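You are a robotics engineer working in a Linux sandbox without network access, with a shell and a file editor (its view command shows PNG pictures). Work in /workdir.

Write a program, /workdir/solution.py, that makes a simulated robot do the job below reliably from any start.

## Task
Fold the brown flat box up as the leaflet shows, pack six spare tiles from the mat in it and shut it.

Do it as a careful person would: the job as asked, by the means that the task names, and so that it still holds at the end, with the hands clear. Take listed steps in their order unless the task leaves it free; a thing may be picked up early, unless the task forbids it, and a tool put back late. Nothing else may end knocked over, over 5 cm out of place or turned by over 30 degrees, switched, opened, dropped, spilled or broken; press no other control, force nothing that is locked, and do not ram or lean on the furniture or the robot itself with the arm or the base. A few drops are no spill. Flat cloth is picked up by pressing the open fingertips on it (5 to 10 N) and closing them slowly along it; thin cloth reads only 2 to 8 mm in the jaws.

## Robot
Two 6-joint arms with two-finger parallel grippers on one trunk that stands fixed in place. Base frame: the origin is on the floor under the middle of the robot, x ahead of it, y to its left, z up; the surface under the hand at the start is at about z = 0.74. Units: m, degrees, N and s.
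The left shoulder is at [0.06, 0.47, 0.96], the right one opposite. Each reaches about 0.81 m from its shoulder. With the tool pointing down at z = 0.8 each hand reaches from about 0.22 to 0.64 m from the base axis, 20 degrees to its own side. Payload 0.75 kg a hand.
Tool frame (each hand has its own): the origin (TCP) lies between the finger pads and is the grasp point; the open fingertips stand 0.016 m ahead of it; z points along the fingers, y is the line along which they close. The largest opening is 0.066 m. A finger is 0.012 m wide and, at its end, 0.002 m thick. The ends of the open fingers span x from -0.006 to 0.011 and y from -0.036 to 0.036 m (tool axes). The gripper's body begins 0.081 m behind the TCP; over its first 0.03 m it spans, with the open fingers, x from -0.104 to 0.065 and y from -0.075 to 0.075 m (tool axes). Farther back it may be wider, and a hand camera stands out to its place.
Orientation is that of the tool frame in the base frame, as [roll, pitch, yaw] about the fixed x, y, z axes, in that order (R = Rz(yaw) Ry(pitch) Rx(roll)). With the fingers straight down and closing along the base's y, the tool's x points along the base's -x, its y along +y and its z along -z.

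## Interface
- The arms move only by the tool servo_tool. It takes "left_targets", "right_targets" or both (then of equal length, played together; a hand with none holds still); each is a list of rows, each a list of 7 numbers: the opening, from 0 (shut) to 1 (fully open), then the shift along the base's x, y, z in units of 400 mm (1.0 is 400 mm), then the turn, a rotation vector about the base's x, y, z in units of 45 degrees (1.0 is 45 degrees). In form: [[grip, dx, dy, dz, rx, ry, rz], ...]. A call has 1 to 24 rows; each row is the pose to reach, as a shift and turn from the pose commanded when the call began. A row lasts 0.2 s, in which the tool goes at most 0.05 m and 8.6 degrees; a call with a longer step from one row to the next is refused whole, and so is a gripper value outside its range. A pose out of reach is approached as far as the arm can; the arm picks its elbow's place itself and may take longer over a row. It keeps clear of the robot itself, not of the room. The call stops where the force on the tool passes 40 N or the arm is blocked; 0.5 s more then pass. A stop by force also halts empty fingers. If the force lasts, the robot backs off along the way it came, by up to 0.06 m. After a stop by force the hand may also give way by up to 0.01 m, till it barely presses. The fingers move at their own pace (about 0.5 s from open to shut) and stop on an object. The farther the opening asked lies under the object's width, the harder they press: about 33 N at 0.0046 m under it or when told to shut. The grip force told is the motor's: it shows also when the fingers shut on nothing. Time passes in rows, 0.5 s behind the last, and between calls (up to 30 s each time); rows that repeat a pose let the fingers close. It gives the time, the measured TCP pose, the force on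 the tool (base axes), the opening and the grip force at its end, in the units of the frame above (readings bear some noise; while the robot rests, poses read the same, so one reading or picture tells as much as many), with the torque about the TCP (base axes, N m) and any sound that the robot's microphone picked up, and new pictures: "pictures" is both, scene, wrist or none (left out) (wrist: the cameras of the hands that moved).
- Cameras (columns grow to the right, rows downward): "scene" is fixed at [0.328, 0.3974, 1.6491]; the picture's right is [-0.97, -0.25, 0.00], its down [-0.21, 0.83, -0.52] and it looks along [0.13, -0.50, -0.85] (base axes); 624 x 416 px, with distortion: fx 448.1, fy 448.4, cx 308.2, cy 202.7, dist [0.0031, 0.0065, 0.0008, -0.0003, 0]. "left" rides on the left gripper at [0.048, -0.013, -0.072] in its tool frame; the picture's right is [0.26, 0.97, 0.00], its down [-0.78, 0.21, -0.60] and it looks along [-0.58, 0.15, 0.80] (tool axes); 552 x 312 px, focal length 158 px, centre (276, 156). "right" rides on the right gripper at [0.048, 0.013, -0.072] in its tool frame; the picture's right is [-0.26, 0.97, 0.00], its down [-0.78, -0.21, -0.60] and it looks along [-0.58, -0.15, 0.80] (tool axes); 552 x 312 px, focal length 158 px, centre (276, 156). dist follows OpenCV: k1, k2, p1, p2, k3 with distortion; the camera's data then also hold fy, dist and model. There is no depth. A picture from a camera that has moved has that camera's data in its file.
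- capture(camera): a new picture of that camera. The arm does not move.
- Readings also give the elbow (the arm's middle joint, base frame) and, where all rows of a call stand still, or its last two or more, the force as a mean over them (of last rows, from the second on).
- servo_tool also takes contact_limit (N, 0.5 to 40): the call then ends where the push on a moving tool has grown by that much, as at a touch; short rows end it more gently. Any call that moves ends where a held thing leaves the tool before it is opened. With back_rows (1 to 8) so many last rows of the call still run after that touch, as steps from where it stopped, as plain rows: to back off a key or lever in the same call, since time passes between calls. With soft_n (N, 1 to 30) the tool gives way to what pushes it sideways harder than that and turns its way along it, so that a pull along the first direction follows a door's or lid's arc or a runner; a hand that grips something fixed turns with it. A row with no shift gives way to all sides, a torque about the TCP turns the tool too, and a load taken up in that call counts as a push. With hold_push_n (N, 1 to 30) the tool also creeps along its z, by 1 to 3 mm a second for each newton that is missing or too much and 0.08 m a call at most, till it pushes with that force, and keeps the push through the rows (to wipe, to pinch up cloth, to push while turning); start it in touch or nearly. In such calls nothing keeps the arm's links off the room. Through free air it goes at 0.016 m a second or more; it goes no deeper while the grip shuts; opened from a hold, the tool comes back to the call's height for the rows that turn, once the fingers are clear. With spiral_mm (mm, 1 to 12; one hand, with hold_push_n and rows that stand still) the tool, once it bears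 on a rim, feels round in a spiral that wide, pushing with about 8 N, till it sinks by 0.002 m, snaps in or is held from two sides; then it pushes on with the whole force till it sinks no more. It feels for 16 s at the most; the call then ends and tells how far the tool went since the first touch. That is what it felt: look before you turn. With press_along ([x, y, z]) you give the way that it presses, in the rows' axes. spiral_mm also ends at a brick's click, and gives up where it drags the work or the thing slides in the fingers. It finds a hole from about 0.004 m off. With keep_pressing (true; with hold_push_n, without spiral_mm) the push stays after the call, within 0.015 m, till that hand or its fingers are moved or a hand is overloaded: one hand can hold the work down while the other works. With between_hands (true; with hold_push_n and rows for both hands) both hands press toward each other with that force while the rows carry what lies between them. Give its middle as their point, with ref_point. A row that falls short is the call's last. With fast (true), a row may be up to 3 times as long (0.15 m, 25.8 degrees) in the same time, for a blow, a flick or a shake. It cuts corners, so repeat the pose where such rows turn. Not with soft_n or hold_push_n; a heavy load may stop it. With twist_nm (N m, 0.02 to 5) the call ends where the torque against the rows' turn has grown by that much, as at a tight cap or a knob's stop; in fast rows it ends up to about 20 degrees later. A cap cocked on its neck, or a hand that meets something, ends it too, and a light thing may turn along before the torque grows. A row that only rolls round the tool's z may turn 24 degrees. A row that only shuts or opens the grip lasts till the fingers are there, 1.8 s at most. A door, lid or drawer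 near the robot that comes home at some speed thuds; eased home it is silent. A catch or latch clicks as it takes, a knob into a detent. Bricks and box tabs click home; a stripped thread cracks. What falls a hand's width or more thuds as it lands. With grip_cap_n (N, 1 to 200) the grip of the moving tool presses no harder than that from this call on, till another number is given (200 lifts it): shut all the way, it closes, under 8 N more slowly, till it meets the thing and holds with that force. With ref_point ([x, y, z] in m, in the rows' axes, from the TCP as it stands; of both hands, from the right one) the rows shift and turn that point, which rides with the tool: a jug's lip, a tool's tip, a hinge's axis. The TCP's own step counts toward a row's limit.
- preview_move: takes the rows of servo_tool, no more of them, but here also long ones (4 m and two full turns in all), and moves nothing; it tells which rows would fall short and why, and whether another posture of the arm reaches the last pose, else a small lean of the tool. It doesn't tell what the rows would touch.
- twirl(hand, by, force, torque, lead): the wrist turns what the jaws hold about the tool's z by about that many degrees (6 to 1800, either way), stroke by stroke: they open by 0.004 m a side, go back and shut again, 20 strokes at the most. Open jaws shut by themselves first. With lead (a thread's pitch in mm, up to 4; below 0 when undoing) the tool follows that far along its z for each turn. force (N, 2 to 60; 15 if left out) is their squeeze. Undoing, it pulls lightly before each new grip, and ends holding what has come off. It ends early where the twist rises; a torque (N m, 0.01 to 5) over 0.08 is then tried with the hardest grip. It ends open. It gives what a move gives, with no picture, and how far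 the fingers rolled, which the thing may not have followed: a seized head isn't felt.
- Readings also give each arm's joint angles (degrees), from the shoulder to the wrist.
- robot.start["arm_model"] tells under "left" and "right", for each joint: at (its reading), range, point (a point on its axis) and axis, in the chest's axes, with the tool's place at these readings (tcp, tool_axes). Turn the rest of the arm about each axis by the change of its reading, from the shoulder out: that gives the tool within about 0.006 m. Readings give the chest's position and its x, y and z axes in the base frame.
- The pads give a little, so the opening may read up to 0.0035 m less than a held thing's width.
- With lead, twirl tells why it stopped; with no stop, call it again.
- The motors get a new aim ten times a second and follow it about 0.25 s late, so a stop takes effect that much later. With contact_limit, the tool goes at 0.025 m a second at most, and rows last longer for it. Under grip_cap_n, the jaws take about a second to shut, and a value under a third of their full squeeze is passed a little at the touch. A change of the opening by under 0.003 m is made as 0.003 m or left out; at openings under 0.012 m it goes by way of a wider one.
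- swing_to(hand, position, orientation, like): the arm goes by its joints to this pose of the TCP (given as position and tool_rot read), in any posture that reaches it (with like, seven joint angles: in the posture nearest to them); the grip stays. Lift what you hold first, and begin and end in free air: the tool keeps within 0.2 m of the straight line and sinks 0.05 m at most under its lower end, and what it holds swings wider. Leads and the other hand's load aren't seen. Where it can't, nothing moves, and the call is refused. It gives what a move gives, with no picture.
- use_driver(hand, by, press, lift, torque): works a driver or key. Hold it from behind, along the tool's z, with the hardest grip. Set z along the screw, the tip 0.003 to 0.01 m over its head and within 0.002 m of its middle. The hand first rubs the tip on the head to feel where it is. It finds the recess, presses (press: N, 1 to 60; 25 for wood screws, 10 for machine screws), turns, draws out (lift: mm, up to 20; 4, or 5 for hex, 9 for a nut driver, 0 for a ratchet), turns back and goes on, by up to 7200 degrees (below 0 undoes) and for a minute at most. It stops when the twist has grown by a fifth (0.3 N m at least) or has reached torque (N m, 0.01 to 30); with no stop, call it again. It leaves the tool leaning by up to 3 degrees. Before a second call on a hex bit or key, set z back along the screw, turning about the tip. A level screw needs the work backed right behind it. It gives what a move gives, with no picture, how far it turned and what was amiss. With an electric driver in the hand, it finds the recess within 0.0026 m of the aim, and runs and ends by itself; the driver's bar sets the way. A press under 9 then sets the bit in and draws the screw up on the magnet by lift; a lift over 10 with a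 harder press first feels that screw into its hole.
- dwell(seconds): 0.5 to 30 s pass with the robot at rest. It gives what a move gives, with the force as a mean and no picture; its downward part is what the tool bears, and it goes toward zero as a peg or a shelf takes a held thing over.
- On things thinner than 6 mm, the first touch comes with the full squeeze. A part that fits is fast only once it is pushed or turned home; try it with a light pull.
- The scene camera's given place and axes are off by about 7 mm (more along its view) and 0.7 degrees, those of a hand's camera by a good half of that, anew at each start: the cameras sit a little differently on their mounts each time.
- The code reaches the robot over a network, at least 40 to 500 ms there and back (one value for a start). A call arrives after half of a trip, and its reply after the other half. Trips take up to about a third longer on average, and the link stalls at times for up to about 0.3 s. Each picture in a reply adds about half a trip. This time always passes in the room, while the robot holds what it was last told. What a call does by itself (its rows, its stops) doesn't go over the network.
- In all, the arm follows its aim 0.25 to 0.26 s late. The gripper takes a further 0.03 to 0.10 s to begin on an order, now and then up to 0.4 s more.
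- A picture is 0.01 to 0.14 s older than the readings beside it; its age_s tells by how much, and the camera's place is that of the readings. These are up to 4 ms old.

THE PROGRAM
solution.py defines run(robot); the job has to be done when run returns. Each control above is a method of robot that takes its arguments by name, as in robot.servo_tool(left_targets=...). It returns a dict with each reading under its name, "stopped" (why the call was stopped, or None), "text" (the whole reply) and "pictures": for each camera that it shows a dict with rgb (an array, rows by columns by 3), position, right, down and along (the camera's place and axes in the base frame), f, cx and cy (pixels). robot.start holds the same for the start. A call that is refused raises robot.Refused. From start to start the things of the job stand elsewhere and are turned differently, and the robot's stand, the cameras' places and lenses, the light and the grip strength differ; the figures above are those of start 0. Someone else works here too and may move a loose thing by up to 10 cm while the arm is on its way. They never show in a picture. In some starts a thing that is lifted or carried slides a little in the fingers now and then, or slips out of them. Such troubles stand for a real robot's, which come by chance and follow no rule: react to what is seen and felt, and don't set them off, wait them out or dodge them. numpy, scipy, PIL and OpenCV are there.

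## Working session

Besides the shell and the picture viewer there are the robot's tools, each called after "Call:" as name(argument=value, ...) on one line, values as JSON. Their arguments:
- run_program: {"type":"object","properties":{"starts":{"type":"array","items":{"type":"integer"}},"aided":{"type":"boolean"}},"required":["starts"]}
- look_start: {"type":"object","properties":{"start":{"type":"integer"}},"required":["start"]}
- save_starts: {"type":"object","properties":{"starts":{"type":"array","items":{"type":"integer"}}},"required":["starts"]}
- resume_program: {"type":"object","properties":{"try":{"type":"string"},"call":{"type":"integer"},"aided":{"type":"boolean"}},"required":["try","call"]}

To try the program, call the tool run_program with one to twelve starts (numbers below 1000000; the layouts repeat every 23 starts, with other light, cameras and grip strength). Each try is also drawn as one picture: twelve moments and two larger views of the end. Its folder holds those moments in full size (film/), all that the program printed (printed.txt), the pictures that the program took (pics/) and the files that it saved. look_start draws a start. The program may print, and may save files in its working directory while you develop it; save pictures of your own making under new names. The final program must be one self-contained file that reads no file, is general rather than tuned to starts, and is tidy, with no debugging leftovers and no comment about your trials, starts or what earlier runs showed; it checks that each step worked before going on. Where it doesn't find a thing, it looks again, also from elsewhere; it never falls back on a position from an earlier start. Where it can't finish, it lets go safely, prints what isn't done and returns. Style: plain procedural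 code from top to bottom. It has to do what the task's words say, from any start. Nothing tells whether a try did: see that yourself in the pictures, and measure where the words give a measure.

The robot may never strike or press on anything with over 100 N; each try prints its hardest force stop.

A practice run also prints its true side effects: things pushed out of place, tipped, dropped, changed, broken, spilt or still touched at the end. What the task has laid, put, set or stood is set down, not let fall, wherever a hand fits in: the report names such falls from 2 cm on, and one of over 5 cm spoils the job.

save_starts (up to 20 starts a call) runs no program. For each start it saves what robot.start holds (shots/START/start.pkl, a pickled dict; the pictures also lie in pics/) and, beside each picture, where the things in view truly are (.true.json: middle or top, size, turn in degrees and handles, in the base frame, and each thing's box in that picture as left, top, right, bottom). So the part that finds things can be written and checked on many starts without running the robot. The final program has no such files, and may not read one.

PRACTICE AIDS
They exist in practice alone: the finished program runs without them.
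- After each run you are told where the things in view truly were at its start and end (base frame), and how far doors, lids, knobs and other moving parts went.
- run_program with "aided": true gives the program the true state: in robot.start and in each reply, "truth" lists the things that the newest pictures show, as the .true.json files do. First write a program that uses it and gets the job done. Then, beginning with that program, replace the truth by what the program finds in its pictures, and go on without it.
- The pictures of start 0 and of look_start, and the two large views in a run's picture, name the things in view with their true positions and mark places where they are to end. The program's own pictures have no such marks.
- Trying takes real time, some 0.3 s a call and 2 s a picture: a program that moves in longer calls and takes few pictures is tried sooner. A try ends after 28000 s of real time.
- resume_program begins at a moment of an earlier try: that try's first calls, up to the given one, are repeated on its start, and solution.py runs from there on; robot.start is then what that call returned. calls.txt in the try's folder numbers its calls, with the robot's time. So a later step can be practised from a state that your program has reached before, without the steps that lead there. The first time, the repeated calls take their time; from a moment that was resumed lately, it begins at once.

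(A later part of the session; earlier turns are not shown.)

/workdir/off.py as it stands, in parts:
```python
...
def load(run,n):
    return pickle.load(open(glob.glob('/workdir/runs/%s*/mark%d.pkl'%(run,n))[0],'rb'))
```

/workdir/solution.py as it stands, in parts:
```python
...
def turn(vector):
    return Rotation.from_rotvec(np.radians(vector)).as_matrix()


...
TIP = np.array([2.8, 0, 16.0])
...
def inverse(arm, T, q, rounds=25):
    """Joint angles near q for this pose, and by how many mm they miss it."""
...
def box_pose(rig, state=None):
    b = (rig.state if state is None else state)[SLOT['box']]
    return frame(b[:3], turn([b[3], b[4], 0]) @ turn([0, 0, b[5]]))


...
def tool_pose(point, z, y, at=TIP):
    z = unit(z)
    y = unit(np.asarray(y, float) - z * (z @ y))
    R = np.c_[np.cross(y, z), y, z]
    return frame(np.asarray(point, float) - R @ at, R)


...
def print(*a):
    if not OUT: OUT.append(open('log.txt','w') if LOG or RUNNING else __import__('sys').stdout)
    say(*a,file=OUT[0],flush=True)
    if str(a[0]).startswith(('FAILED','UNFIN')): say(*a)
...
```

```bash
cd /workdir && cat src/d_tiles.py src/e_lid.py src/f_run.py src/dev.py
```

```text
# ---------------------------------------------------------------- tiles
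TILE = (45.0, 18.0)
MAT_TOP = 8.0
# Places in the box: x, y, and whether the fingers close along the box's x there.
SLOTS = [(54, 40, 1), (-54, 40, 1), (0, 42, 0), (58, -18, 0), (0, -18, 0), (-58, -18, 0)]
LOOKOUTS = [('left', 370, 260), ('left', 500, 190), ('left', 400, 40), ('right', 400, -120), ('right', 520, -260), ('right', 310, -280), ('left', 290, 180)]


def square_kernel(yaw, step):
    axis = np.arange(-int(40 / step), int(40 / step) + 1) * step
    X, Y = np.meshgrid(axis, axis, indexing='ij')
    c, s = np.cos(np.radians(yaw)), np.sin(np.radians(yaw))
    out = np.maximum(np.abs(c * X + s * Y), np.abs(c * Y - s * X)) - TILE[0] / 2
    inside, ring = np.clip(-out / 2, 0, 1) * (0.3 + np.exp(out / 5)), np.clip(out / 2, 0, 1) * np.clip((6 - out) / 2, 0, 1)
    return (inside / inside.sum() - 0.6 * ring / ring.sum()).astype(np.float32)


def find_tiles(rig, camera, picture, middle, reach, step=1.5):
    """The tiles in a square of the table, as (x, y, yaw, height of what they lie on)."""
    image, found = redness(picture), []
    xs, ys = (c + np.arange(-reach - 40, reach + 40, step) for c in middle[:2])
    yaws = np.arange(0, 90, 5.0)
    for level in (MAT_TOP, THICK / 2):
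        top, foot = (from_above(rig, camera, picture, image, xs, ys, level + z) for z in (TILE[1], 0))
        red = [np.where(v[..., 1] > 0.5, np.clip((v[..., 0] - 0.08) / 0.2, 0, 1), 0.4) for v in (top, foot)]
        solid = np.minimum(*red).astype(np.float32)
        green = cv2.blur((foot[..., 0] * foot[..., 1] < -0.13).astype(np.float32), (int(80 / step),) * 2)
        scores = np.array([cv2.filter2D(solid, -1, square_kernel(yaw, step)) for yaw in yaws])
        best = cv2.GaussianBlur(scores.max(0), (0, 0), 0.7)
        while best.max() > 0.5:
            i, j = np.unravel_index(best.argmax(), best.shape)
            best[np.hypot(*np.meshgrid(xs - xs[i], ys - ys[j], indexing='ij')) < 41] = 0
            yaw = np.degrees(np.angle(np.exp(20 * scores[:, i, j] + 4j * np.radians(yaws)).sum())) / 4
            if (green[i, j] > 0.12) == (level == MAT_TOP) and all(np.hypot(xs[i] - t[0], ys[j] - t[1]) > 30 for t in found):
                found.append(np.array([xs[i], ys[j], yaw, level]))
    return found


def tile_frame(tile, quarter=0):
    return frame([tile[0], tile[1], TABLE + tile[3]], turn([0, 0, tile[2] + 90 * quarter]))


def slot_place(rig, slot):
    return np.array([*apply(box_pose(rig), [*slot[:2], 0])[:2], rig.state[SLOT['box'][5]], THICK])


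def nearest_tile(rig, hand, spot, reach, packed=()):
    """Looks with the hand's camera for the loose tile nearest to a spot."""
    tiles = find_tiles(rig, hand, look(rig, hand), spot, reach, 1 if reach < 150 else 2)
    tiles = [t for t in tiles if t[0] < LEAFLET_X and all(np.hypot(*(t - slot_place(rig, slot))[:2]) > 22 for slot in packed)]
    return min(tiles, key=lambda t: np.hypot(*(t[:2] - spot[:2])), default=None)


def search_tile(rig, near, packed):
    for hand, x, y in LOOKOUTS:
        if (hand, x, y) != LOOKOUTS[0]:
            park(rig, HANDS[hand == 'left'])
        travel(rig, hand, frame([x, y, 1000], DOWN), FULL_GAP)
        tile = nearest_tile(rig, hand, near, 440, packed)
        if tile is not None:
            return tile
    raise Unfinished('only %d tiles are in the box, and no other is in sight' % len(packed))


def ferry_spot(rig):
    """A bare spot of the table in front of the box that both hands reach."""
    travel(rig, 'left', frame([370, 20, 1000], DOWN), FULL_GAP)
    picture, xs, ys = look(rig, 'left'), np.arange(240, 480, 4.0), np.arange(-200, 100, 4.0)
    top = from_above(rig, 'left', picture, redness(picture), xs, ys, 0)
    room = 4 * cv2.distanceTransform((np.abs(top[..., 0] * top[..., 1]) < 0.15).astype(np.uint8), cv2.DIST_L2, 5)
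    X, Y = np.meshgrid(xs, ys, indexing='ij')
    ahead = -74 - apply(np.linalg.inv(box_pose(rig)), np.dstack([X, Y, X]))[..., 1]
    best = np.argmax(np.minimum(np.minimum(room, ahead - 15), 55) - 0.1 * np.hypot(X - 360, Y + 40))
    return np.array([X.flat[best], Y.flat[best], rig.state[SLOT['box'][5]], 0])


def carry_tile(rig, hand, tile, goal, quarters, packed):
    """Takes a tile and sets it down at goal(), turned by one of these quarter turns. False if the tile was not found or was lost."""
    arm = rig.arms[hand]
    hold = lambda spot, quarter, pitch, z: moved(tile_frame(spot, quarter) @ tool_pose([0, 0, 6], turn([0, pitch, 0]) @ [0, 0, -1], [0, 1, 0]), [0, 0, z])
    path = lambda a, b, pitch: [hold(tile, a, pitch, 60), hold(goal(), b, pitch, 60)]
    for _ in range(4):
        for pitch in (0, 14, -14, 28, -28):
            a, b = easiest(rig, hand, [(a, b) for a in range(4) for b in quarters], lambda ab: path(*ab, pitch))
            if strain(arm, path(a, b, pitch)) < 0.6:
                break
        travel(rig, hand, hold(tile, a, pitch, 60), FULL_GAP)
        seen = nearest_tile(rig, hand, tile, 130, packed)
        if seen is None:
            return False
        seen[2] = tile[2] + (seen[2] - tile[2] + 45) % 90 - 45
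        tile, off = seen, np.hypot(*(seen - tile)[:2])
        if off < 25:
            break
    place(rig, hand, hold(tile, a, pitch, 25))
    go(rig, hand, hold(tile, a, pitch, 0), pace=(8, 4))
    go(rig, hand, aimed_pose(rig, hand), 0, rest=4, grip_cap_n=25)
    note(rig, hand, 'gripped')  #dev
    height = 58 if hand == 'right' else 40
    held = abs(arm.gap - TILE[0]) < 5
    if held:
        rig.carrying = True
        glide(rig, {hand: [(hold(tile, a, pitch, height - tile[3]), 0), (hold(goal(), b, pitch, height - goal()[3]), 0)]}, pace=(15, 6))
        place(rig, hand, hold(goal(), b, pitch, 24))
        rig.carrying = False
        go(rig, hand, hold(goal(), b, pitch, -2), pace=(7, 4), rest=1)
        note(rig, hand, 'lowered')  #dev
    go(rig, hand, aimed_pose(rig, hand), TILE[0] + 7, rest=3)
    go(rig, hand, moved(aimed_pose(rig, hand), [0, 0, 70]), pace=(10, 4))
    return held


def pack_tiles(rig):
    """The left hand brings each tile from the mat to where the right hand reaches it; the right hand lays it in the box."""
    move_box(rig, (390, -215, 214))
    park(rig, 'right')
    packed, ferry = rig.packed, ferry_spot(rig)
    print('ferry', ferry)  #dev
    for _ in range(16):
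        slot = next(slot for slot in SLOTS if slot not in packed)
        tile = search_tile(rig, ferry, packed)
        if np.hypot(*(tile[:2] - rig.arms['right'].points[1][:2])) > 570:
            if true_pose(rig, 'right')[1, 3] > -300:
                park(rig, 'right')
            if not carry_tile(rig, 'left', tile, lambda: ferry, (1, 3), packed):
                continue
            tile = ferry
        park(rig, 'left')
        if carry_tile(rig, 'right', tile, lambda: slot_place(rig, slot), (slot[2], slot[2] + 2), packed):
            inspect(rig, 'right')
            laid = nearest_tile(rig, 'right', slot_place(rig, slot), 40, packed)
            tilenote(rig, laid, slot)  #dev
            if laid is not None and np.hypot(*(laid - slot_place(rig, slot))[:2]) < 10:
                packed.append(slot)
        if len(packed) == len(SLOTS):
            return
    raise Unfinished('only %d tiles are in the box' % len(packed))


# ---------------------------------------------------------------- the lid
def at_back(xz, axis, flip=1):
    """The right hand behind the box, its fingertips at x, z from the back wall's hinge; in the box's frame."""
    return frame([0, 74, THICK / 2], turn([0, 0, 90])) @ across(*xz, axis, flip)


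def at_tuck(back):
    return at_back(polar(21, 65 + back, polar(181.3, back)), 65 + 0.85 * back)


def lid_frame(rise):
    """Origin on the lid's hinge, y toward the back, z out of the lid, which stands so many degrees open."""
    return frame([0, 74, 43.3 + THICK / 2], turn([-rise, 0, 0]))


def paddle(x, yz, axis, flip):
    """The open right hand behind the box, its left fingertip at x and at y, z from the back wall's hinge."""
    return tool_pose([x, 74 + yz[0], THICK / 2 + yz[1]], [0, *polar(-1, axis)], [flip, 0, 0], TIP - [0, flip * FULL_GAP / 2, 0])


def astride(rise, x, flip):
    """The open right hand with one fingertip on the lid and the other, at x, beside the right wing."""
    closing, back = turn([0, 18, 0]) @ [1, 0, 0], turn([0, 18, 0]) @ [0, *polar(1, 62 + rise)]
    return lid_frame(rise) @ tool_pose([x, -100, -17], -back, flip * closing, TIP + [0, flip * FULL_GAP / 2, 0])


def at_wing(rise, angle):
    """The left hand's shut fingertips on the left wing as it stands at this angle."""
    out, deep = polar(22, angle - 6)
    back = np.array([-0.47, -0.7, 0.53])
    return tool_pose(apply(lid_frame(rise), [-96.9 - out, -98, -deep]), -back, np.cross(back, [0, 0, 1]))


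def at_flap(y, z, gap):
    """The left hand in front of the box, its upper fingertip at y, z."""
    return frame(axes=turn([0, 0, -90])) @ across(-y, z, 61, -1, gap), gap


def on_lid(rise, inset, lift=0):
    """The left hand with its upper fingertip on the lid, this far from the flap, and the lower one before the flap."""
    return at_flap(*apply(lid_frame(rise), [0, inset - 138, THICK / 2 + lift])[1:], 31)


SIDE_GRIP = tool_pose([-101.5, -25, 26], turn([40, 0, 0]) @ [0, 0, -1], [1, 0, 0])


def hold_side(rig):
    travel(rig, 'left', moved(box_pose(rig) @ SIDE_GRIP, [0, 0, 55]), 50)
    inspect(rig, 'left')
    place(rig, 'left', box_pose(rig) @ SIDE_GRIP)
    glide(rig, {'left': [(box_pose(rig) @ SIDE_GRIP, gap) for gap in (35, 20, 0)]}, rest=2, grip_cap_n=30)
    go(rig, 'left', true_pose(rig, 'left'), push={'left': ([0, 0, -9], TIP)}, rest=1)
    note(rig, 'left', 'held')  #dev
    if not pinching(rig, 'left'):
        raise Unfinished('the left hand missed the side')


def raise_back(rig):
    """The right hand lifts the lid by its flap till the back wall has its crease."""
    B = lambda: box_pose(rig)
    travel(rig, 'right', moved(B() @ at_tuck(0), [0, 0, 60]), FULL_GAP)
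    inspect(rig, 'right')
    place(rig, 'right', B() @ at_tuck(0) @ frame([0, 0, -25]), 30)
    place(rig, 'right', B() @ at_tuck(0))
    glide(rig, {'right': [(B() @ at_tuck(0), gap) for gap in (20, 10, 0)]}, rest=2, grip_cap_n=12)
    note(rig, 'right', 'pinch')  #dev
    glide(rig, {'right': [(B() @ at_tuck(back), 0) for back in range(10, 80, 11)]}, pace=(10, 4))
    look2(rig, ['left', 'right']); note(rig, 'right', 'lifted')  #dev
    glide(rig, {'right': [(B() @ at_tuck(back), gap) for back, gap in ((63, 0), (50, 0), (37, 0), (37, 20), (37, 40))]}, pace=(10, 4), rest=2)
    go(rig, 'right', B() @ at_tuck(37) @ frame([0, 0, -40]))
    inspect(rig, 'right', 3, 1, [{'back': (back, 5)} for back in (0, 20, 37)], lid=4, tuck=6)
    note(rig, 'right', 'rest')  #dev
    if angle_of(rig, 'back') < 24:
        raise Unfinished('the back wall would not rise')


def lean_lid(rig, flip):
    """The right hand gets under the lid and pushes it over till the wings hang just above the sides."""
    B, back = box_pose(rig), angle_of(rig, 'back')
    spots = [(polar(r, a), axis) for r, a, axis in ((250, back, 75), (218, back - 10, 55), (172, back - 6, 55), (165, 55, 55), (158, 70, 55), (155, 88, 55))]
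    spots += [(polar(105, 177 - rise, (0, 43.3)), 62) for rise in (75, 62)]
    travel(rig, 'right', B @ paddle(70, *spots[0], flip), FULL_GAP)
    glide(rig, {'right': [(B @ paddle(70, *spot, flip), FULL_GAP) for spot in spots[1:]] + [(B @ astride(49, 134, flip), FULL_GAP)]}, pace=(9, 4))
    go(rig, 'left', true_pose(rig, 'left'), 30, rest=3)
    go(rig, 'left', aimed_pose(rig, 'left') @ frame([0, 0, -60]))
    believe(rig, 'back', 90.5, 0.5)
    believe(rig, 'lid', 38, 3)
    inspect(rig, 'left', 5, 2)
    look2(rig, ['left', 'right']); note(rig, 'right', 'leaned')  #dev


def tuck_wings(rig, flip):
    """Both hands press the wings in and lead them down between the sides."""
    B = box_pose(rig)
    travel(rig, 'left', B @ at_wing(51, 15), 0)
    glide(rig, {'left': [(B @ at_wing(51, angle), 0) for angle in (45, 70, 98)], 'right': [(B @ astride(49, x, flip), FULL_GAP) for x in (118, 106, 96)]}, pace=(5, 4))
    extra = {hand: np.zeros(3) for hand in HANDS}
    insist(rig, {'left': (B @ at_wing(51, 98), 0), 'right': (B @ astride(49, 96, flip), FULL_GAP)}, extra)
    look2(rig, ['left', 'right']); note(rig, 'left', 'wings in')  #dev
    glide(rig, {'left': [(moved(B @ at_wing(rise + 2, 98), part * extra['left']), 0) for rise, part in ((42, 0.8), (33, 0.5))],
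                'right': [(moved(B @ astride(rise, 96, flip), extra['right']), FULL_GAP) for rise in (42, 33)]}, pace=(4, 4))
    look2(rig, ['left', 'right']); note(rig, 'left', 'e33')  #dev
    glide(rig, {'left': [(moved(B @ at_wing(35, 30), B[:3, :3] @ [-15, -10, 0]), 0)], 'right': [(B @ astride(27, 104, flip), FULL_GAP)]}, pace=(6, 4))
    go(rig, 'right', B @ astride(19, 106, flip), pace=(4, 4))
    for name, (angle, spread) in dict(lid=(69, 3), wingL=(87, 0.01), wingR=(87, 0.01)).items():
        believe(rig, name, angle, spread)
    look2(rig, ['left', 'right']); note(rig, 'left', 'e19')  #dev


def tuck_flap(rig, flip):
    """The left hand takes over the lid, the right backs the box up; the left pushes the flap in and presses the lid home."""
    pose = lambda key: (box_pose(rig) @ key[0], key[1])
    travel(rig, 'left', *pose(on_lid(20, -25, 40)))
    inspect(rig, 'left', 5, 2, tuck=4)
    B = box_pose(rig)
    place(rig, 'left', *pose(on_lid(20, 6, 16)))
    glide(rig, {'left': [pose(on_lid(20, inset)) for inset in (8, 14)]}, pace=(4, 4))
    look2(rig, ['left', 'right']); note(rig, 'left', 'left on')  #dev
    behind = lambda y, z: B @ paddle(-33, (y, z), 62, flip)
    glide(rig, {'right': [(T, FULL_GAP) for T in (B @ astride(19, 112, flip), moved(B @ astride(19, 112, flip), [0, 0, 25]), behind(40, 90), behind(28, 30))]})
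    place(rig, 'right', behind(14, 30))
    go(rig, 'right', behind(4, 30), pace=(4, 4))
    look2(rig, ['left', 'right']); note(rig, 'right', 'backstop')  #dev
    extra = {'left': np.zeros(3)}
    for rise, inset in ((20, 23), (15, 25), (10.5, 25)):
        insist(rig, {'left': pose(on_lid(rise, inset))}, extra, 2)
        look2(rig, ['left', 'right']); note(rig, 'left', 'e%d' % rise)  #dev
    glide(rig, {'left': [pose(at_flap(*key)) for key in ((-51, 69, 31), (-51, 62, 46))]}, pace=(4, 4))
    look2(rig, ['left', 'right']); note(rig, 'left', 'shifted')  #dev
    go(rig, 'left', *pose(at_flap(-51, 46, 46)), pace=(4, 4), push={'left': ([0, 0, -6], TIP)}, rest=2)
    look2(rig, ['left', 'right']); note(rig, 'left', 'pressed')  #dev
    go(rig, 'left', *pose(at_flap(-53, 62, 46)), pace=(3, 4))
    go(rig, 'left', *pose(at_flap(-75, 120, 46)))
    look2(rig, ['left', 'right']); note(rig, 'left', 'released')  #dev
    glide(rig, {'right': [(behind(30, 32), FULL_GAP), (behind(50, 100), FULL_GAP)]})
    look2(rig, ['left', 'right']); note(rig, 'left', 'clear')  #dev


def press_lid(rig):
    """Presses on the lid just behind its flap."""
    pose = lambda z, flip: box_pose(rig) @ tool_pose([0, -50, z], [0, 0, -1], [flip, 0, 0])
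    flip = easiest(rig, 'right', CAMERA_SIDE, lambda f: [pose(50, f)])
    travel(rig, 'right', pose(100, flip), FULL_GAP)
    go(rig, 'right', pose(46, flip), pace=(4, 4), push={'right': ([0, 0, -7], TIP)}, rest=3)
    go(rig, 'right', pose(100, flip), pace=(6, 4))


# Angles of the back wall and of the lid at which the two may come to rest.
LID_RESTS = [(0, 0), (20, 0), (38, 0), (47, 20), (47, 42), (65, 50), (88, 62), (90, 78), (90, 92)]


def survey_lid(rig):
    travel(rig, 'right', frame(apply(box_pose(rig), [130, 10, 215]), DOWN), FULL_GAP)
    inspect(rig, 'right', 6, 3, rig.shapes)
    note(rig, 'right', 'lid seen %.0f %.0f' % (angle_of(rig, 'back'), angle_of(rig, 'lid')))  #dev


def shut_lid(rig):
    park(rig, 'left')
    for _ in range(4):
        if rig.shapes != [{}]:
            survey_lid(rig)
        back, lid = angle_of(rig, 'back'), angle_of(rig, 'lid')
        if back > 84 and back + lid > 177:
            return
        if back > 84 and back + lid > 168:
            press_lid(rig)
            continue
        move_box(rig, (352, -168, 222))
        hold_side(rig)
        rig.shapes = [dict(back=(back, 4), lid=(lid, 4), tuck=(88 if lid > 85 else 70, 6), wingL=(88 if back > 80 else 55, 6), wingR=(88 if back > 80 else 55, 6))
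                      for back, lid in LID_RESTS]
        if back < 24:
            raise_back(rig)
        lean_lid(rig, -1)
        tuck_wings(rig, -1)
        tuck_flap(rig, -1)
        park(rig, 'left')
    raise Unfinished('the lid would not stay shut')


# ---------------------------------------------------------------- the job
def get_ready(rig):
    """Learns how the hand cameras sit and finds the blank."""
    for hand, arm in rig.arms.items():
        for x in (370, 440, 300):
            if arm.view is None:
                travel(rig, hand, frame([x, 260 if hand == 'left' else -300, 960], DOWN), FULL_GAP)
                picture = look(rig, hand)
                if see_fingers(rig, hand, picture):
                    arm.view = {key: picture[key] for key in ('f', 'cx', 'cy')}, cv2.erode(clear_of_robot(picture).astype(np.uint8), np.ones((7, 7)), borderValue=0)
        if arm.view is None:
            raise Unfinished('the %s camera does not show its fingers' % hand)
        park(rig, hand)
    find_box(rig, 300, 180)


def first_side(rig):
    if not angle_of(rig, 'sideR'):
        drag_box(rig, turning_spot(rig))
    crease_flap(rig, ['sideR'], 43.5, 82, 5)


def crease_at(rig, spot, *flap):
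    move_box(rig, spot)
    crease_flap(rig, *flap)


def ears_of(rig, side, x):
    move_box(rig, WORK)
    crease_ears(rig, side, x)


LID_WORK = (368, -195, 216)
STEPS = [('finding the blank', get_ready),
         ('raising the right side', first_side),
         ('raising the left side', crease_at, WORK, ['sideL'], 43.5, 82, 5),
         ('folding the right ears in', ears_of, 'R', -75),
         ('folding the left ears in', ears_of, 'L', 45),
         ('raising the front wall', raise_front),
         ('creasing the rim', curl_hook),
         ('rolling the front wall over', fold_front),
         ('seating the tabs', seat_tabs),
         ('raising the right wing', crease_at, LID_WORK, ['wingR'], 33.1, 45, 8),
         ('raising the left wing', crease_at, LID_WORK, ['wingL'], 33.1, 45, 8),
         ('raising the tuck flap', crease_at, LID_WORK, ['tuck'], 34.2, 68, 5, 18),
         ('packing the tiles', pack_tiles),
         ('shutting the lid', shut_lid)]


def stand_clear(rig):
    """Lets go, setting down a tile that is still in the jaws, and parks the hands, the higher one first."""
    for hand, arm in sorted(rig.arms.items(), key=lambda item: -item[1].read[2, 3]):
        if rig.carrying and arm.grip == 0 and abs(arm.gap - TILE[0]) < 5:
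            go(rig, hand, moved(true_pose(rig, hand), [0, 0, TABLE + 8 - fingertip(rig, hand)[2]]), pace=(6, 4))
        go(rig, hand, true_pose(rig, hand), min(FULL_GAP, arm.gap + 14), rest=3)
    rig.carrying = False
    for hand, arm in sorted(rig.arms.items(), key=lambda item: -item[1].read[2, 3]):
        park(rig, hand)


def attempt(rig, step, *arguments, tries=5):
    """Does a step; after a mishap, takes the hands away, looks for the box anew and begins it again. Returns what was amiss."""
    for count in range(tries):
        try:
            if count:
                stand_clear(rig)
            if count and step not in (get_ready, stand_clear):
                find_box(rig, 150, 60)
            return step(rig, *arguments)
        except (Unfinished, rig.robot.Refused) as mishap:
            amiss = str(mishap)
            print('MISHAP', rig.robot.n, amiss)  #dev
    return amiss


def run(robot):
    rig = set_up(robot)
    for index, (_, step, *arguments) in enumerate(STEPS):
        amiss = attempt(rig, step, *arguments)
        if amiss:
            print('Not done: %s (%s).' % (', '.join(name for name, *_ in STEPS[index:]), amiss))
            break
    attempt(rig, stand_clear)


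# ---- dev
import pickle
np.set_printoptions(precision=1,suppress=True,linewidth=170)
LOG=[]; RESUME=None
import builtins; say=builtins.print; OUT=[]
def print(*a):
    if not OUT: OUT.append(open('log.txt','w') if LOG or RUNNING else __import__('sys').stdout)
    say(*a,file=OUT[0],flush=True)
    if str(a[0]).startswith(('FAILED','UNFIN')): say(*a)
RUNNING=[]
SHORT={'right side':'sideR','left side':'sideL','right front ear':'fearR','left front ear':'fearL','right back ear':'bearR','left back ear':'bearL','front wall':'front','wall top':'rim','inner wall':'inner','back wall':'back','lid':'lid','lid flap':'tuck','right lid wing':'wingR','left lid wing':'wingL'}
def truth(rig):
    T={t['name'].replace('brown flat box','').strip():t for t in rig.reply.get('truth',[])}
    return T.get(''),{SHORT.get(k,k):t['now'] for k,t in T.items() if 'now' in t}
def cheat(rig,s=2):
    b,a=truth(rig)
    believe(rig,'box',[b['centre'][0]*1000,b['centre'][1]*1000,740,0,0,b['yaw']],[s,s,.2,.03,.03,s/3])
def tipof(rig,h,s=0):
    return apply(np.linalg.inv(box_pose(rig))@true_pose(rig,h),TIP+[0,s*rig.arms[h].gap/2,0])
def show(rig,h,tag=''):
    b,a=truth(rig); r=rig.reply
    print(rig.robot.n,tag,'F',rig.arms[h].force@box_pose(rig)[:3,:3],'gap %.1f/%.0f'%(rig.arms[h].gap,r[h+'_grasp_force']),'tips',tipof(rig,h,1),tipof(rig,h,-1),
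          ' '.join('%s=%.0f'%(k,v) for k,v in a.items() if abs(v)>.6),
          ('box',(np.array(b['centre'])*1000-rig.state[:3]).round().tolist(),round((b['yaw']-rig.state[5]+180)%360-180),b['tilt']) if b else '')
class Spy:
    def __init__(s,robot): s.r=robot; s.start=robot.start; s.n=0; s.Refused=robot.Refused; s.rig=None
    def __getattr__(s,name):
        def f(**k):
            r=getattr(s.r,name)(**k); s.n+=1
            ex=[l for l in r['text'].split('\n') if not l.startswith(('left_','right_','chest','t:','left joints','right joints','stops so'))]
            if ex and name!='capture': print('  call',s.n,' | '.join(ex)[:260])
            g=s.rig
            LOG.append(dict(n=s.n,name=name,k=k,r=r,state=g.state.copy(),cov=g.cov.astype(np.float32) if r.get('pictures') else None,arms={h:dict(command=a.command,aim=a.aim,lag=a.lag,trail=a.trail.copy(),grip=a.grip) for h,a in g.arms.items()}))
            return r
        return f
DEBUG=[]; FIX=False; _best_of=best_of
def best_of(rig,guesses,pictures):
    del DEBUG[:]; before=rig.state.copy(),rig.cov.copy(); ok=_best_of(rig,guesses,pictures)
    if rig.robot is None or not LOG: return ok
    e=LOG[-1]; rig.reply={**rig.reply,'truth':e['r'].get('truth',[])}; b,a=truth(rig); top=max(DEBUG,key=lambda d:d[0])
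    e.update(after=rig.state.copy(),fit=top[2],truth=(b,a),guesses=guesses); bad=[]
    if not ok: print('   NOFIT',rig.robot.n,top[2])
    for k,v in a.items():
        if k in HOOK and (not all(h in a for h in HOOK) or abs(a['rim']+a['inner']-bend_of(rig,HOOK))<10): continue
        if k in SLOT and abs(v-rig.state[SLOT[k]])>8 and rig.cov[SLOT[k],SLOT[k]]>.05 and not unsure(rig,k) and ok:
            print('   FIX',rig.robot.n,k,round(v),round(rig.state[SLOT[k]]))
            if FIX: believe(rig,k,v,3)
    if ok and b and 'box' not in guesses[0] and (np.linalg.norm(np.array(b['centre'][:2])*1000-rig.state[:2])>22 or abs((b['yaw']-rig.state[5]+180)%360-180)>6):
        print('   FIX box',rig.robot.n,np.array(b['centre'][:2])*1000-rig.state[:2],(b['yaw']-rig.state[5]+180)%360-180,top[2])
    return ok
def steps(rig,a=0,b=99):
    for i,(name,step,*args) in list(enumerate(STEPS))[a:b]:
        mark(rig,'STEP %d %s t%.0f'%(i,name,rig.reply['t'])); amiss=attempt(rig,step,*args,tries=TRIES)
        if amiss: print('FAILED',name,amiss); break
    mark(rig,'t%.0f'%rig.reply['t']); attempt(rig,stand_clear)
TRIES=3
def run(robot):
    spy=Spy(robot); RUNNING.append(1)
    if RESUME:
        import glob
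        rig=pickle.load(open(glob.glob('/workdir/runs/%s*/mark%d.pkl'%RESUME)[0],'rb')); rig.robot=spy; spy.n=RESUME[1]; rig.__dict__.setdefault('shapes',[{}])
    else: rig=set_up(spy)
    spy.rig=rig
    try: experiment(rig)
    except Unfinished as e: print('UNFINISHED',e)
    finally:
        for e in LOG:
            for p in e['r'].get('pictures',{}).values(): p.pop('prepared',None)
        mark(rig,'end'); pickle.dump((robot.start,LOG,rig.state,rig.cov),open('log.pkl','wb'))
def lean(azim,tilt,roll=0): return turn([0,0,azim])@turn([0,-tilt,0])@DOWN@turn([0,0,roll])
def pose(point,z,y,at=TIP):
    z=unit(z); y=unit(np.asarray(y,float)-z*(z@y)); R=np.c_[np.cross(y,z),y,z]
    return frame(np.asarray(point,float)-R@at,R)
def hinge(rig,name):
    """frame: origin on the hinge's middle, x out along the flap when flat, z up, in the world"""
    parent,at,axis,_=PANELS[name]; out=np.array([-axis[1],axis[0],0.])
    return box_pose(rig)@panel_frames(fold_angles(rig))[parent]@frame([*at,0],np.c_[out,np.cross([0,0,1],out),[0,0,1]])
def hp(x,z,axis,flip,gap=0,y=0):
    """hand in hinge frame; axis = angle of the hand's back from the flat flap's direction; tip at gap/2 toward the inside"""
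    a=np.radians(axis); return pose([x,y,z],[-np.cos(a),0,-np.sin(a)],flip*np.array([-np.sin(a),0,np.cos(a)]),TIP+[0,flip*gap/2,0])
def mark(rig,tag=''):
    r=rig.robot; rig.robot=None; pickle.dump(rig,open('mark%d.pkl'%r.n,'wb')); rig.robot=r; tag is None or print('MARK',r.n,tag)
def note(rig,h,tag=''):
    if tag not in ('lean','shut','deep','curled','tipped','pinched','rolled','gripped','lowered'): mark(rig,None)
    b,a=truth(rig); r=rig.reply; e=fold_angles(rig)
    print(rig.robot.n,'t%.0f'%r['t'],tag,'F',(rig.arms[h].force@box_pose(rig)[:3,:3]).round().astype(int),'gap %.1f/%.0f'%(rig.arms[h].gap,r[h+'_grasp_force']),'tip',tipof(rig,h).round().astype(int),
          ' '.join('%s=%.0f(%.0f)'%(k,v,e[k]) for k,v in a.items() if k in e and (abs(v)>1.5 or abs(e[k])>3) and (abs(v-SEEN.get(k,(0,0))[0])>2 or abs(e[k]-SEEN.get(k,(0,0))[1])>2)),
          'box%s%+d t%s'%((np.array(b['centre'][:2])*1000-rig.state[:2]).round().astype(int),round((b['yaw']-rig.state[5]+180)%360-180),b['tilt']) if b else '')
    SEEN.update({k:(v,e[k]) for k,v in a.items() if k in e})
SEEN={}
def begin(rig):
    cheat(rig)
    for k in HANDS: see_fingers(rig,k,rig.robot.start['pictures'][k])
    park(rig,'left')
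def tilenote(rig,laid,slot):
    B=np.linalg.inv(box_pose(rig)); T=[apply(B,np.array(t['centre'])*1000).round().astype(int).tolist() for t in LOG[-1]['r'].get('truth',[]) if 'tile' in t['name']]
    print(rig.robot.n,'slot',slot,'seen',None if laid is None else apply(B,[*laid[:2],0])[:2].round(),'true',[t for t in T if abs(t[0])<110 and abs(t[1])<80]); mark(rig,None)
def look2(rig,cams=('scene',)):
    T={}
    for cam in cams:
        look(rig,cam); T.update({t['name']:t for t in LOG[-1]['r'].get('truth',[])})
    rig.reply={**rig.reply,'truth':list(T.values())}
```

```bash
cd /workdir && cut -c1-260 runs/083_start42/log.txt | head -90
```

```text
MARK 509 STEP 7 rolling the front wall over t814
   miss {'left': array([ 2. , -0.6, -0.4])} {'left': array([0., 0., 0.])}
524 t833 lean F [ 1 -8  2] gap 34.9/0 tip [ -52 -133   24] inner=1(13) rim=69(58) fearL=82(83) front=23(30) sideR=78(82) fearR=81(83) bearR=90(83) box[-2 -1]+0 t0
   miss {'left': array([2.1, 0.2, 0.3])} {'left': array([0., 0., 0.])}
526 t835 lean F [  0 -10   3] gap 34.7/0 tip [ -52 -114   34] rim=80(58) front=48(30) box[-2 -1]+0 t0
   miss {'left': array([ 1.9, -0.4, -1.5])} {'left': array([0., 0., 0.])}
528 t837 lean F [ 0 -9  3] gap 34.9/0 tip [-52 -96  42] front=64(30) box[-2 -1]+0 t0
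   miss {'left': array([ 1.4, -2. , -2.8])} {'left': array([0., 0., 0.])}
   miss {'left': array([ 1.7, -1.6, -2.3])} {'left': array([ 1.4, -2. , -2.8])}
   miss {'left': array([ 1.7, -1.1, -2.1])} {'left': array([ 3.1, -3.7, -5.1])}
532 t840 lean F [-2  6  1] gap 40.7/1 tip [-52 -80  45] fearL=93(83) front=72(30) fearR=94(83) sideL=79(81) box[-2 -1]+0 t0
   miss {'left': array([ 0.5,  0. , -1.8])} {'left': array([ 3.1, -3.7, -5.1])}
534 t842 lean F [  0 -10   3] gap 40.5/0 tip [-51 -71  43] fearL=105(83) front=80(30) fearR=106(83) box[-2 -1]+0 t0
   miss {'left': array([ 0.3, -0.6, -4.9])} {'left': array([ 3.1, -3.7, -5.1])}
   miss {'left': array([ 0.6, -1.6, -4. ])} {'left': array([  3.4,  -4.2, -10. ])}
   miss {'left': array([ 0.9, -2.1, -2.4])} {'left': array([  4. ,  -5.8, -13.9])}
538 t844 lean F [-1  4  9] gap 42.0/3 tip [-51 -64  38] fearL=116(83) rim=83(58) front=88(30) fearR=118(83) sideR=86(82) sideL=86(81) box[-2 -1]+0 t0
   miss {'left': array([0.7, 1.6, 0.4])} {'left': array([  4.9,  -8. , -16.3])}
540 t846 lean F [-1 -6 11] gap 41.6/2 tip [-51 -65  32] fearL=113(83) rim=94(58) front=86(30) fearR=115(83) sideR=92(82) sideL=92(81) box[-2 -1]+0 t0
543 t847 gripping F [-2  4  6] gap 32.5/10 tip [-50 -69  34] fearL=98(83) inner=10(13) front=82(30) fearR=104(83) box[-2 -1]+0 t0
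548 t857 down F [1 0 7] gap 48.3/0 tip [ 56 -62  39] fearL=89(83) fearR=89(83) rim=91(90) front=82(85) inner=21(20) sideR=91(98) sideL=91(89) box[ 5 -1]-2 t0
549 t858 down F [1 1 4] gap 43.0/1 tip [ 57 -62  26] rim=82(90) front=85(85) inner=51(20) box[ 5 -1]-2 t0
  call 550 stopped in row 2 (left hand): the held thing left the tool; the commanded pose is now the measured one
551 t863 down F [-1  1  3] gap 37.8/2 tip [ 52 -70   8] rim=97(90) front=88(85) inner=49(20) box[-5 -1]-10 t1
552 t864 down F [ 9  4 25] gap 35.5/3 tip [ 51 -70   5] inner=52(20) box[-5 -1]-10 t0
554 t866 squeezed F [13 12 28] gap 27.7/19 tip [ 49 -72   5] inner=60(20) box[-4  0]-10 t0
MISHAP 556 the right hand cannot reach the work
   FIX 571 sideR 78 98
   FIX 572 sideR 78 98
   FIX 576 sideR 78 98
   FIX 583 sideR 78 97
583 t916 moved F [ 1  0 -2] gap 62.2/0 tip [108  -1  67] sideR=78(97) fearR=82(83) inner=36(20) front=50(85) rim=60(90) bearL=82(81) box[-2 -3]+0 t0
   FIX 587 sideR 78 97
   FIX 596 sideR 78 97
   miss {'left': array([-1.9, -0.7,  0.1])} {'left': array([0., 0., 0.])}
601 t937 lean F [ 0 -5  2] gap 35.1/0 tip [ -48 -133   23] sideL=78(86) box[ 2 -8]+0 t0
   miss {'left': array([ 0.2, -2.9, -3.1])} {'left': array([0., 0., 0.])}
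   miss {'left': array([-0.4,  0.3,  2.1])} {'left': array([ 0.2, -2.9, -3.1])}
604 t939 lean F [ 0  5 -1] gap 35.1/0 tip [ -50 -114   33]  box[ 2 -7]+0 t0
   miss {'left': array([-0.1, -1. , -3. ])} {'left': array([ 0.2, -2.9, -3.1])}
606 t941 lean F [ 0 -6  1] gap 35.1/0 tip [-50 -96  44]  box[ 2 -7]+0 t0
   miss {'left': array([-1. , -1.1, -4.9])} {'left': array([ 0.2, -2.9, -3.1])}
   miss {'left': array([-1.5, -1.3, -2.4])} {'left': array([-0.9, -4. , -8. ])}
609 t944 lean F [0 0 3] gap 41.2/1 tip [-48 -80  46] rim=65(90) front=53(85) box[ 2 -7]+0 t0
   miss {'left': array([-0.2, -0.7, -2.9])} {'left': array([-0.9, -4. , -8. ])}
611 t945 lean F [ 1 -7  2] gap 41.2/1 tip [-50 -70  44] front=62(85) fearR=93(83) box[ 2 -7]+0 t0
   miss {'left': array([-0.1, -1.4, -6.5])} {'left': array([-0.9, -4. , -8. ])}
   miss {'left': array([ 0.1, -3.4, -4.9])} {'left': array([ -1. ,  -5.4, -14.6])}
   miss {'left': array([ 0.6, -2.1, -5.1])} {'left': array([ -0.9,  -8.8, -19.4])}
615 t949 lean F [-1  7  4] gap 40.7/4 tip [-51 -64  40] front=71(85) fearR=104(83) box[ 2 -7]+0 t0
   miss {'left': array([ 0.8, -2.2, -6.4])} {'left': array([ -0.3, -10.8, -22. ])}
   miss {'left': array([ 0.7, -2.1, -6.5])} {'left': array([  0.5, -13. , -22. ])}
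   miss {'left': array([ 0.6,  0.5, -7.1])} {'left': array([  1.2, -15.1, -22. ])}
619 t951 lean F [-2  6  4] gap 40.3/2 tip [-51 -64  39]  box[ 2 -7]+0 t0
622 t954 gripping F [-2 -1  3] gap 28.3/10 tip [-50 -73  37] rim=73(90) inner=45(20) front=62(85) fearR=96(83) sideR=90(97) sideL=90(86) box[ 2 -7]+0 t0
631 t966 down F [ 9  2 21] gap 47.9/0 tip [ 56 -62  45] rim=83(90) inner=33(20) sideL=90(89) box[ 6 -2]-2 t0
632 t967 down F [ 8  4 29] gap 44.3/0 tip [ 49 -66  43] rim=86(90) inner=29(20) box[ 6 -3]-3 t3
633 t967 squeezed F [ 8  4 29] gap 44.3/0 tip [ 49 -66  43]  box[ 6 -3]-3 t3
652 t995 moved F [ 1  0 -3] gap 61.9/0 tip [103  -1  67] sideR=78(86) fearR=82(83) inner=36(20) front=37(50) rim=58(58) box[ 4 -1]+0 t0
   miss {'left': array([-0.6, -0.1, -0.7])} {'left': array([0., 0., 0.])}
669 t1014 lean F [ 0 -5  0] gap 35.3/0 tip [ -49 -134   24] sideL=78(90) box[-3 -3]+2 t0
   miss {'left': array([-0.6, -1.4, -2.3])} {'left': array([0., 0., 0.])}
671 t1016 lean F [ 1 -6  1] gap 35.3/0 tip [ -49 -112   37] front=44(50) box[-3 -3]+2 t0
   miss {'left': array([ 0.2, -1.4, -5.2])} {'left': array([0., 0., 0.])}
   miss {'left': array([ 0.4, -2.9, -3.2])} {'left': array([ 0.2, -1.4, -5.2])}
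   miss {'left': array([-1.5, -3.6, -3.8])} {'left': array([ 0.6, -4.3, -8.4])}
675 t1020 lean F [ 0  3 -1] gap 35.3/0 tip [-49 -93  45] rim=64(58) front=52(50) box[-2 -2]+2 t0
   miss {'left': array([-0.9,  2.9,  0.6])} {'left': array([ -0.9,  -7.9, -12.2])}
677 t1021 lean F [ 1 -7  4] gap 40.1/0 tip [-49 -84  43] rim=66(58) front=60(50) fearR=92(83) box[-2 -2]+2 t0
   miss {'left': array([ 0.1,  2.8, -0. ])} {'left': array([ -0.9,  -7.9, -12.2])}
679 t1022 lean F [ 1 -9  4] gap 39.9/0 tip [-50 -74  41] front=70(50) fearR=105(83) box[-2 -2]+2 t0
   miss {'left': array([ 0.2,  1.4, -3.3])} {'left': array([ -0.9,  -7.9, -12.2])}
   miss {'left': array([ 0.2, -0.6, -2. ])} {'left': array([ -0.7,  -6.5, -15.4])}
682 t1025 lean F [ 0 -7  7] gap 40.7/4 tip [-50 -65  37] front=80(50) fearR=118(83) sideR=83(85) sideL=83(90) box[-2 -2]+2 t0
   miss {'left': array([ 0.4,  0.2, -3.7])} {'left': array([ -0.7,  -6.5, -15.4])}
   miss {'left': array([ 0.5, -1.4, -1.9])} {'left': array([ -0.3,  -6.3, -19.1])}
685 t1027 lean F [  0 -12  10] gap 40.9/4 tip [-51 -62  34] fearL=125(83) front=86(50) fearR=127(83) sideR=88(85) sideL=88(90) box[-2 -2]+2 t0
688 t1029 gripping F [-1  6  6] gap 38.4/10 tip [-51 -65  35] rim=66(58) front=82(50) fearR=123(83) box[-2 -2]+2 t0
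697 t1041 down F [ 8  3 19] gap 48.1/1 tip [ 57 -62  43] rim=66(90) inner=44(20) front=82(85) sideR=92(96) sideL=92(89) box[ 6 -1]-2 t0
  call 698 stopped in row 2 (right hand): the force on the tool passed its limit at 42 N (the readings are from after the stop); the commanded pose is now the measured one
MISHAP 698 a move was cut short: stopped in row 2 (right hand): the force on the tool passed its limit at 42 N (the readings are from after the stop); the commanded pose is now the measured one
   FIX 712 sideR 78 96
   FIX 713 sideR 78 96
   FIX 717 sideR 78 96
   FIX 724 sideR 78 96
724 t1089 moved F [ 1  0 -4] gap 61.7/0 tip [109  -2  70] sideR=78(96) fearR=82(83) inner=36(20) front=47(85) rim=60(90) box[-2 -3]+0 t0
   FIX 728 sideR 78 96
   FIX 735 sideR 78 96
   miss {'left': array([-0.7, -0.9, -0.5])} {'left': array([0., 0., 0.])}
740 t1108 lean F [ 1 -5  1] gap 34.7/0 tip [ -49 -133   24] sideL=78(86) box[-2 -2]+1 t0
```

```bash
cd /workdir && cat off.py; cat exp_ratchet.py; cut -c1-220 runs/081*/log.txt | head -40; cut -c1-220 runs/082*/log.txt | head -40; ls runs/083_start42 | head -60 | tr '\n' ' '
```

```text
import pickle,glob,sys
from solution import *
del print
def load(run,n):
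    return pickle.load(open(glob.glob('/workdir/runs/%s*/mark%d.pkl'%(run,n))[0],'rb'))
def experiment(rig):
    cheat(rig); h='right'; arm=rig.arms[h]
    for k in HANDS: see_fingers(rig,k,rig.robot.start['pictures'][k])
    swing(rig,'left',frame([300,400,1000],DOWN))
    opts=[(strain(arm,[hinge(rig,N)@hp(0,0,t,f) for t in (87,140)]),N,f) for N in ('sideR',) for f in (1,-1)]
    _,N,F=min(opts); print(_); ang=lambda: truth(rig)[1].get(N,0); L=43.5
    def at(P,g=None,f=swing,pic=1):
        f(rig,h,hinge(rig,N)@P,g); settle(rig,h,hinge(rig,N)@P,rounds=2)
        if pic: see()
    def see():
        doubt(rig,'box',[4,4,0,0,0,2]); doubt(rig,N,12); observe(rig,h); print('   seen',rig.state[SLOT[N]].round(1),ang())
    def M(keys,f=0,tag=None,pace=(5,3),**k):
        glide(rig,{h:[(hinge(rig,N)@hp(x,z,t,F,g),g-sq) for x,z,t,g,sq in keys]},pace=pace,rest=1,push={h:([0,0,-f],TIP+[0,F*arm.gap/2,0])},**k)
        if tag: show(rig,h,tag)
    def span(d,theta,t):
        a,b=np.radians(theta),np.radians(t); return (L*np.cos(a)+d+1.5*np.sin(a))*np.sin(b)-(L*np.sin(a)-1.5)*np.cos(b)
    at(hp(-80,90,90,F,66),66); d=8
    at(hp(-d,25,87,F,60),60); at(hp(-d,6,87,F,57),57,go,0)
    M([(-d,1.5,87,57,0)],grip_cap_n=10); M([(-d,1.5,87,57,0)],10); M([(-d,1.5,87,51,8),(-d,1.5,87,51,51)],10)
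    M([(-d,1.5,92,51,51)],10,pace=(5,.7)); M([(-d,1.5,110,49,49),(-d,1.5,122,47,47)],10,'r1'); th=55
    for t in (130,132,132,110):
        a0=ang(); t0=np.degrees(np.arccos(np.clip((np.linalg.inv(hinge(rig,N))@true_pose(rig,h))[0,2]*-1,-1,1)))
        M([(-d,6,t0,arm.gap,0),(-d,8,t0-10,60,0),(-d,8,90,60,0)]); believe(rig,N,.585*(a0-11.6),3); see()
        th=rig.state[SLOT[N]]; g=max(span(d,th,90),16)
        at(hp(-d,6,90,F,g+6),g+6,go,0); M([(-d,1.5,90,g+6,0)]); M([(-d,1.5,90,g+6,0)],10)
        if th<33: M([(-d,1.5,90,g,8),(-d,1.5,90,g,g)],10); M([(-d,1.5,t,g-6,g-6)],10,'tilt %d'%t)
        else: M([(-d,1.5,90,g,8)]+[(-d,1.5,90,x,8) for x in np.linspace(g,10,8)],10,'shut'); M([(-d,1.5,t,8,8)],10,'close %d'%t); break
    def cycle(t,w):
        M([(-4,1.5,t,3,3)],6,'fold %d'%t)
        for i in range(w): take_reply(rig,rig.robot.dwell(seconds=30))
        M([(-4,1.5,90,3,3)],6); M([(-4,1.5,90,40,0)],6,'  free after %d'%w); M([(-4,1.5,90,x,3) for x in np.linspace(40,3,6)],6)
    mark(rig)
    for t,w in ((125,0),(125,0),(125,0),(125,1),(125,3),(135,0),(142,0)): cycle(t,w)
628 t951 opened F [3 1 1] gap 29.8/3 tip [ 56 -79   8] fearR=90(83) inner=56(20) fearL=90(83) rim=96(90) front=88(85) sideR=90(94) sideL=90(89) bearR=90(83) box[-3 13]-3 t0
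630 t952 low F [4 2 3] gap 29.2/1 tip [ 55 -79   6]  box[-3 13]-3 t0
632 t954 reclosed F [3 1 4] gap 23.1/20 tip [ 54 -80   6] inner=68(20) rim=92(90) box[-1 13]-3 t0
634 t956 opened F [-1  0  0] gap 23.7/7 tip [ 53 -81   7] inner=60(20) box[ 0 18]-2 t0
636 t957 low F [2 1 4] gap 30.4/1 tip [ 51 -82   6]  box[ 1 20]-2 t0
638 t959 reclosed F [ 1 -1  7] gap 21.8/18 tip [ 51 -83   5] rim=88(90) inner=74(20) box[ 2 18]-2 t0
640 t960 opened F [0 0 0] gap 30.4/4 tip [ 50 -84   7] inner=65(20) box[ 2 24]-2 t0
  call 641 stopped in row 2 (right hand): the held thing left the tool; the commanded pose is now the measured one
643 t963 low F [ 6  3 23] gap 30.0/3 tip [ 40 -91   3]  box[ 6 34]-1 t0
645 t965 reclosed F [ 0 -4 10] gap 21.0/16 tip [ 40 -95   4] rim=83(90) inner=81(20) box[ 6 34]-1 t0
647 t966 rock 10 F [11  6 22] gap 18.3/16 tip [ 37 -96   3] rim=79(90) inner=88(20) box[ 8 36]-1 t0
649 t969 rock -8 F [-2 -4 15] gap 20.2/17 tip [  36 -100    6] fearR=92(83) rim=71(90) inner=100(20) front=91(85) fearL=92(83) box[ 9 37]+0 t0
651 t972 rock 10 F [10  5 20] gap 10.1/20 tip [  34 -100    4] inner=109(20) box[ 9 37]+0 t1
MARK 651 end
628 t951 opened F [3 1 1] gap 31.3/2 tip [ 56 -79   8] inner=54(20) rim=95(90) front=88(85) sideR=90(94) sideL=90(89) bearR=90(83) bearL=82(81) box[-4 14]-4 t0
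630 t952 low F [3 0 6] gap 31.1/2 tip [ 56 -79   3]  box[-4 14]-3 t0
632 t953 rock 0 F [4 0 8] gap 25.2/21 tip [ 56 -81   3] inner=63(20) box[-3 14]-3 t0
634 t955 rock 10 F [4 0 9] gap 23.7/17 tip [ 55 -80   5]  box[-2 13]-3 t0
636 t957 rock -8 F [-2 -5 13] gap 26.0/21 tip [ 59 -78   5] inner=72(20) front=91(85) rim=87(90) box[-3 11]-2 t0
638 t960 rock 10 F [6 1 9] gap 15.1/20 tip [ 57 -80   3] inner=97(20) rim=74(90) box[-2 10]-2 t0
640 t962 rock -8 F [-3 -6 14] gap 16.6/21 tip [ 59 -79   5] inner=101(20) rim=70(90) box[-2  9]-1 t0
642 t964 rock 10 F [ 9  2 13] gap 8.6/21 tip [ 58 -78   4] inner=106(20) rim=74(90) box[0 7]-1 t8
MARK 642 end
calls.txt film film.png log.pkl log.txt mark509.pkl mark543.pkl mark548.pkl mark549.pkl mark551.pkl mark552.pkl mark554.pkl mark583.pkl mark622.pkl mark631.pkl mark632.pkl mark633.pkl mark652.pkl mark688.pkl mark697.pkl mark724.pkl mark757.pkl mark763.pkl mark764.pkl mark766.pkl mark768.pkl mark770.pkl mark772.pkl mark779.pkl pics printed.txt solution.py 
```

```bash
cd /workdir && cat > t14.py <<'E'
from off import *
rig=load('083_start42',554)
arm=rig.arms['right']
print(rig.state[:6], arm.q, arm.limits.T)
pose = lambda y, z, gap, lean=0: (box_pose(rig) @ tool_pose([55, y, z], turn([lean, 8, 0]) @ [0, 0, -1], [0, 1, 0], TIP - [0, gap / 2, 0]), gap)
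for lean in (-14,-10,-8,0,8,10,12,15):
    q,m=inverse(arm,pose(-78,4,0,lean)[0],arm.q); print(lean,q,round(m,2), pose(-78,4,0,lean)[0][:3,3])
E
python3 t14.py; sed -n '/^RESUME/,$p' runs/082*/solution.py | tail -25; cut -c1-220 runs/083_start42/log.txt | tail -22
```

```text
[ 394.8 -214.6  740.2    0.    -0.  -151.4] [  48.2   25.   121.3   -0.    23.  -148.8] [[-175. -104.    2. -175. -105. -175.]
 [ 175.   70.  178.  175.  126.  175.]]
-14 [  43.9   25.3  122.8   29.9   23.1 -175. ] 61.04 [ 306.7 -178.1  759.2]
-10 [  46.2   25.2  121.9   18.2   23.2 -175. ] 14.62 [ 306.2 -177.2  759.4]
-8 [  47.4   25.3  121.3   12.4   23.6 -172.7] 0.0 [ 305.9 -176.7  759.5]
0 [  52.    26.1  118.9   -6.9   27.8 -150.8] 0.02 [ 304.8 -174.7  759.7]
8 [  56.2   27.9  115.8  -19.4   34.4 -135.9] 0.01 [ 303.8 -172.8  759.5]
10 [  57.2   28.5  114.9  -21.7   36.2 -133.1] 0.0 [ 303.5 -172.3  759.4]
12 [  58.2   29.2  114.   -23.8   38.1 -130.6] 0.0 [ 303.3 -171.8  759.3]
15 [  59.6   30.2  112.7  -26.4   41.1 -127.3] 0.01 [ 302.9 -171.1  759.1]
RESUME=('080_start42',626)
def experiment(rig):
    arm=rig.arms['right']
    pose = lambda y, z, gap, lean=0, x=55: (box_pose(rig) @ tool_pose([x, y, z], turn([lean, 8, 0]) @ [0, 0, -1], [0, 1, 0], TIP - [0, gap / 2, 0]), gap)
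    def nt(t): look2(rig,['right']); note(rig,'right',t)
    go(rig,'right',aimed_pose(rig,'right'),32,rest=2); nt('opened')
    go(rig,'right',pose(-78,4,0)[0],32,push={'right':([0,0,-2],TIP)},rest=1); nt('low')
    for lean in (0,10,-8,10,-8,10,-8,10,-8,0):
        go(rig,'right',pose(-78,4,0,lean)[0],0,rest=2,push={'right':([0,0,-2],TIP)}); nt('rock %d'%lean)
        if arm.gap<12: return
746 t1113 lean F [ 1 -8  2] gap 38.4/0 tip [-51 -79  45] front=65(85) fearR=89(83) box[-2 -2]+1 t0
   miss {'left': array([ 0.2, -1.2, -2.3])} {'left': array([0., 0., 0.])}
748 t1115 lean F [ 0 -9  3] gap 39.5/2 tip [-50 -70  44] front=74(85) fearR=101(83) box[-2 -2]+1 t0
   miss {'left': array([ 0.3, -0.9, -4.9])} {'left': array([0., 0., 0.])}
   miss {'left': array([ 0.4, -2.2, -3.7])} {'left': array([ 0.3, -0.9, -4.9])}
   miss {'left': array([ 0.5, -2.5, -3.3])} {'left': array([ 0.7, -3.1, -8.6])}
752 t1118 lean F [-1  3  3] gap 40.3/4 tip [-51 -63  39] front=85(85) fearR=114(83) sideR=81(96) sideL=81(86) box[-2 -2]+1 t0
   miss {'left': array([ 0.3, -0.5, -2.3])} {'left': array([  1.2,  -5.6, -11.9])}
754 t1119 lean F [-2  0  8] gap 41.2/2 tip [-50 -63  35] fearL=120(83) inner=38(20) front=90(85) fearR=122(83) sideR=86(96) sideL=86(86) box[-2 -2]+1 t0
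757 t1121 gripping F [-1  4  4] gap 33.2/10 tip [-51 -69  37] rim=66(90) inner=41(20) front=79(85) fearR=107(83) box[-2 -2]+1 t0
   FIX 761 sideR 88 96
763 t1132 down F [ 0 -1  4] gap 48.3/0 tip [ 57 -62  38] rim=72(90) inner=49(20) sideR=92(96) sideL=92(89) box[ 5 -2]-3 t0
764 t1133 down F [0 0 5] gap 43.0/0 tip [ 57 -62  27] rim=57(90) front=82(85) inner=78(20) box[ 4 -1]-3 t0
  call 765 stopped in row 1 (left hand): the held thing left the tool; the commanded pose is now the measured one
766 t1137 down F [2 3 1] gap 37.8/5 tip [ 59 -63  11] rim=64(90) front=84(85) inner=74(20) box[1 1]-5 t0
  call 767 stopped in row 2 (right hand): the held thing left the tool; the commanded pose is now the measured one
768 t1140 down F [ 6  1 11] gap 35.3/1 tip [ 58 -65   4] rim=75(90) front=86(85) inner=71(20) box[2 3]-4 t0
770 t1142 squeezed F [ 8  7 13] gap 17.6/16 tip [ 56 -71   4] front=89(85) inner=91(20) sideR=88(96) sideL=88(89) box[3 4]-4 t0
MISHAP 772 the right hand cannot reach the work
FAILED rolling the front wall over the right hand cannot reach the work
MARK 772 t1145
MARK 779 end
```

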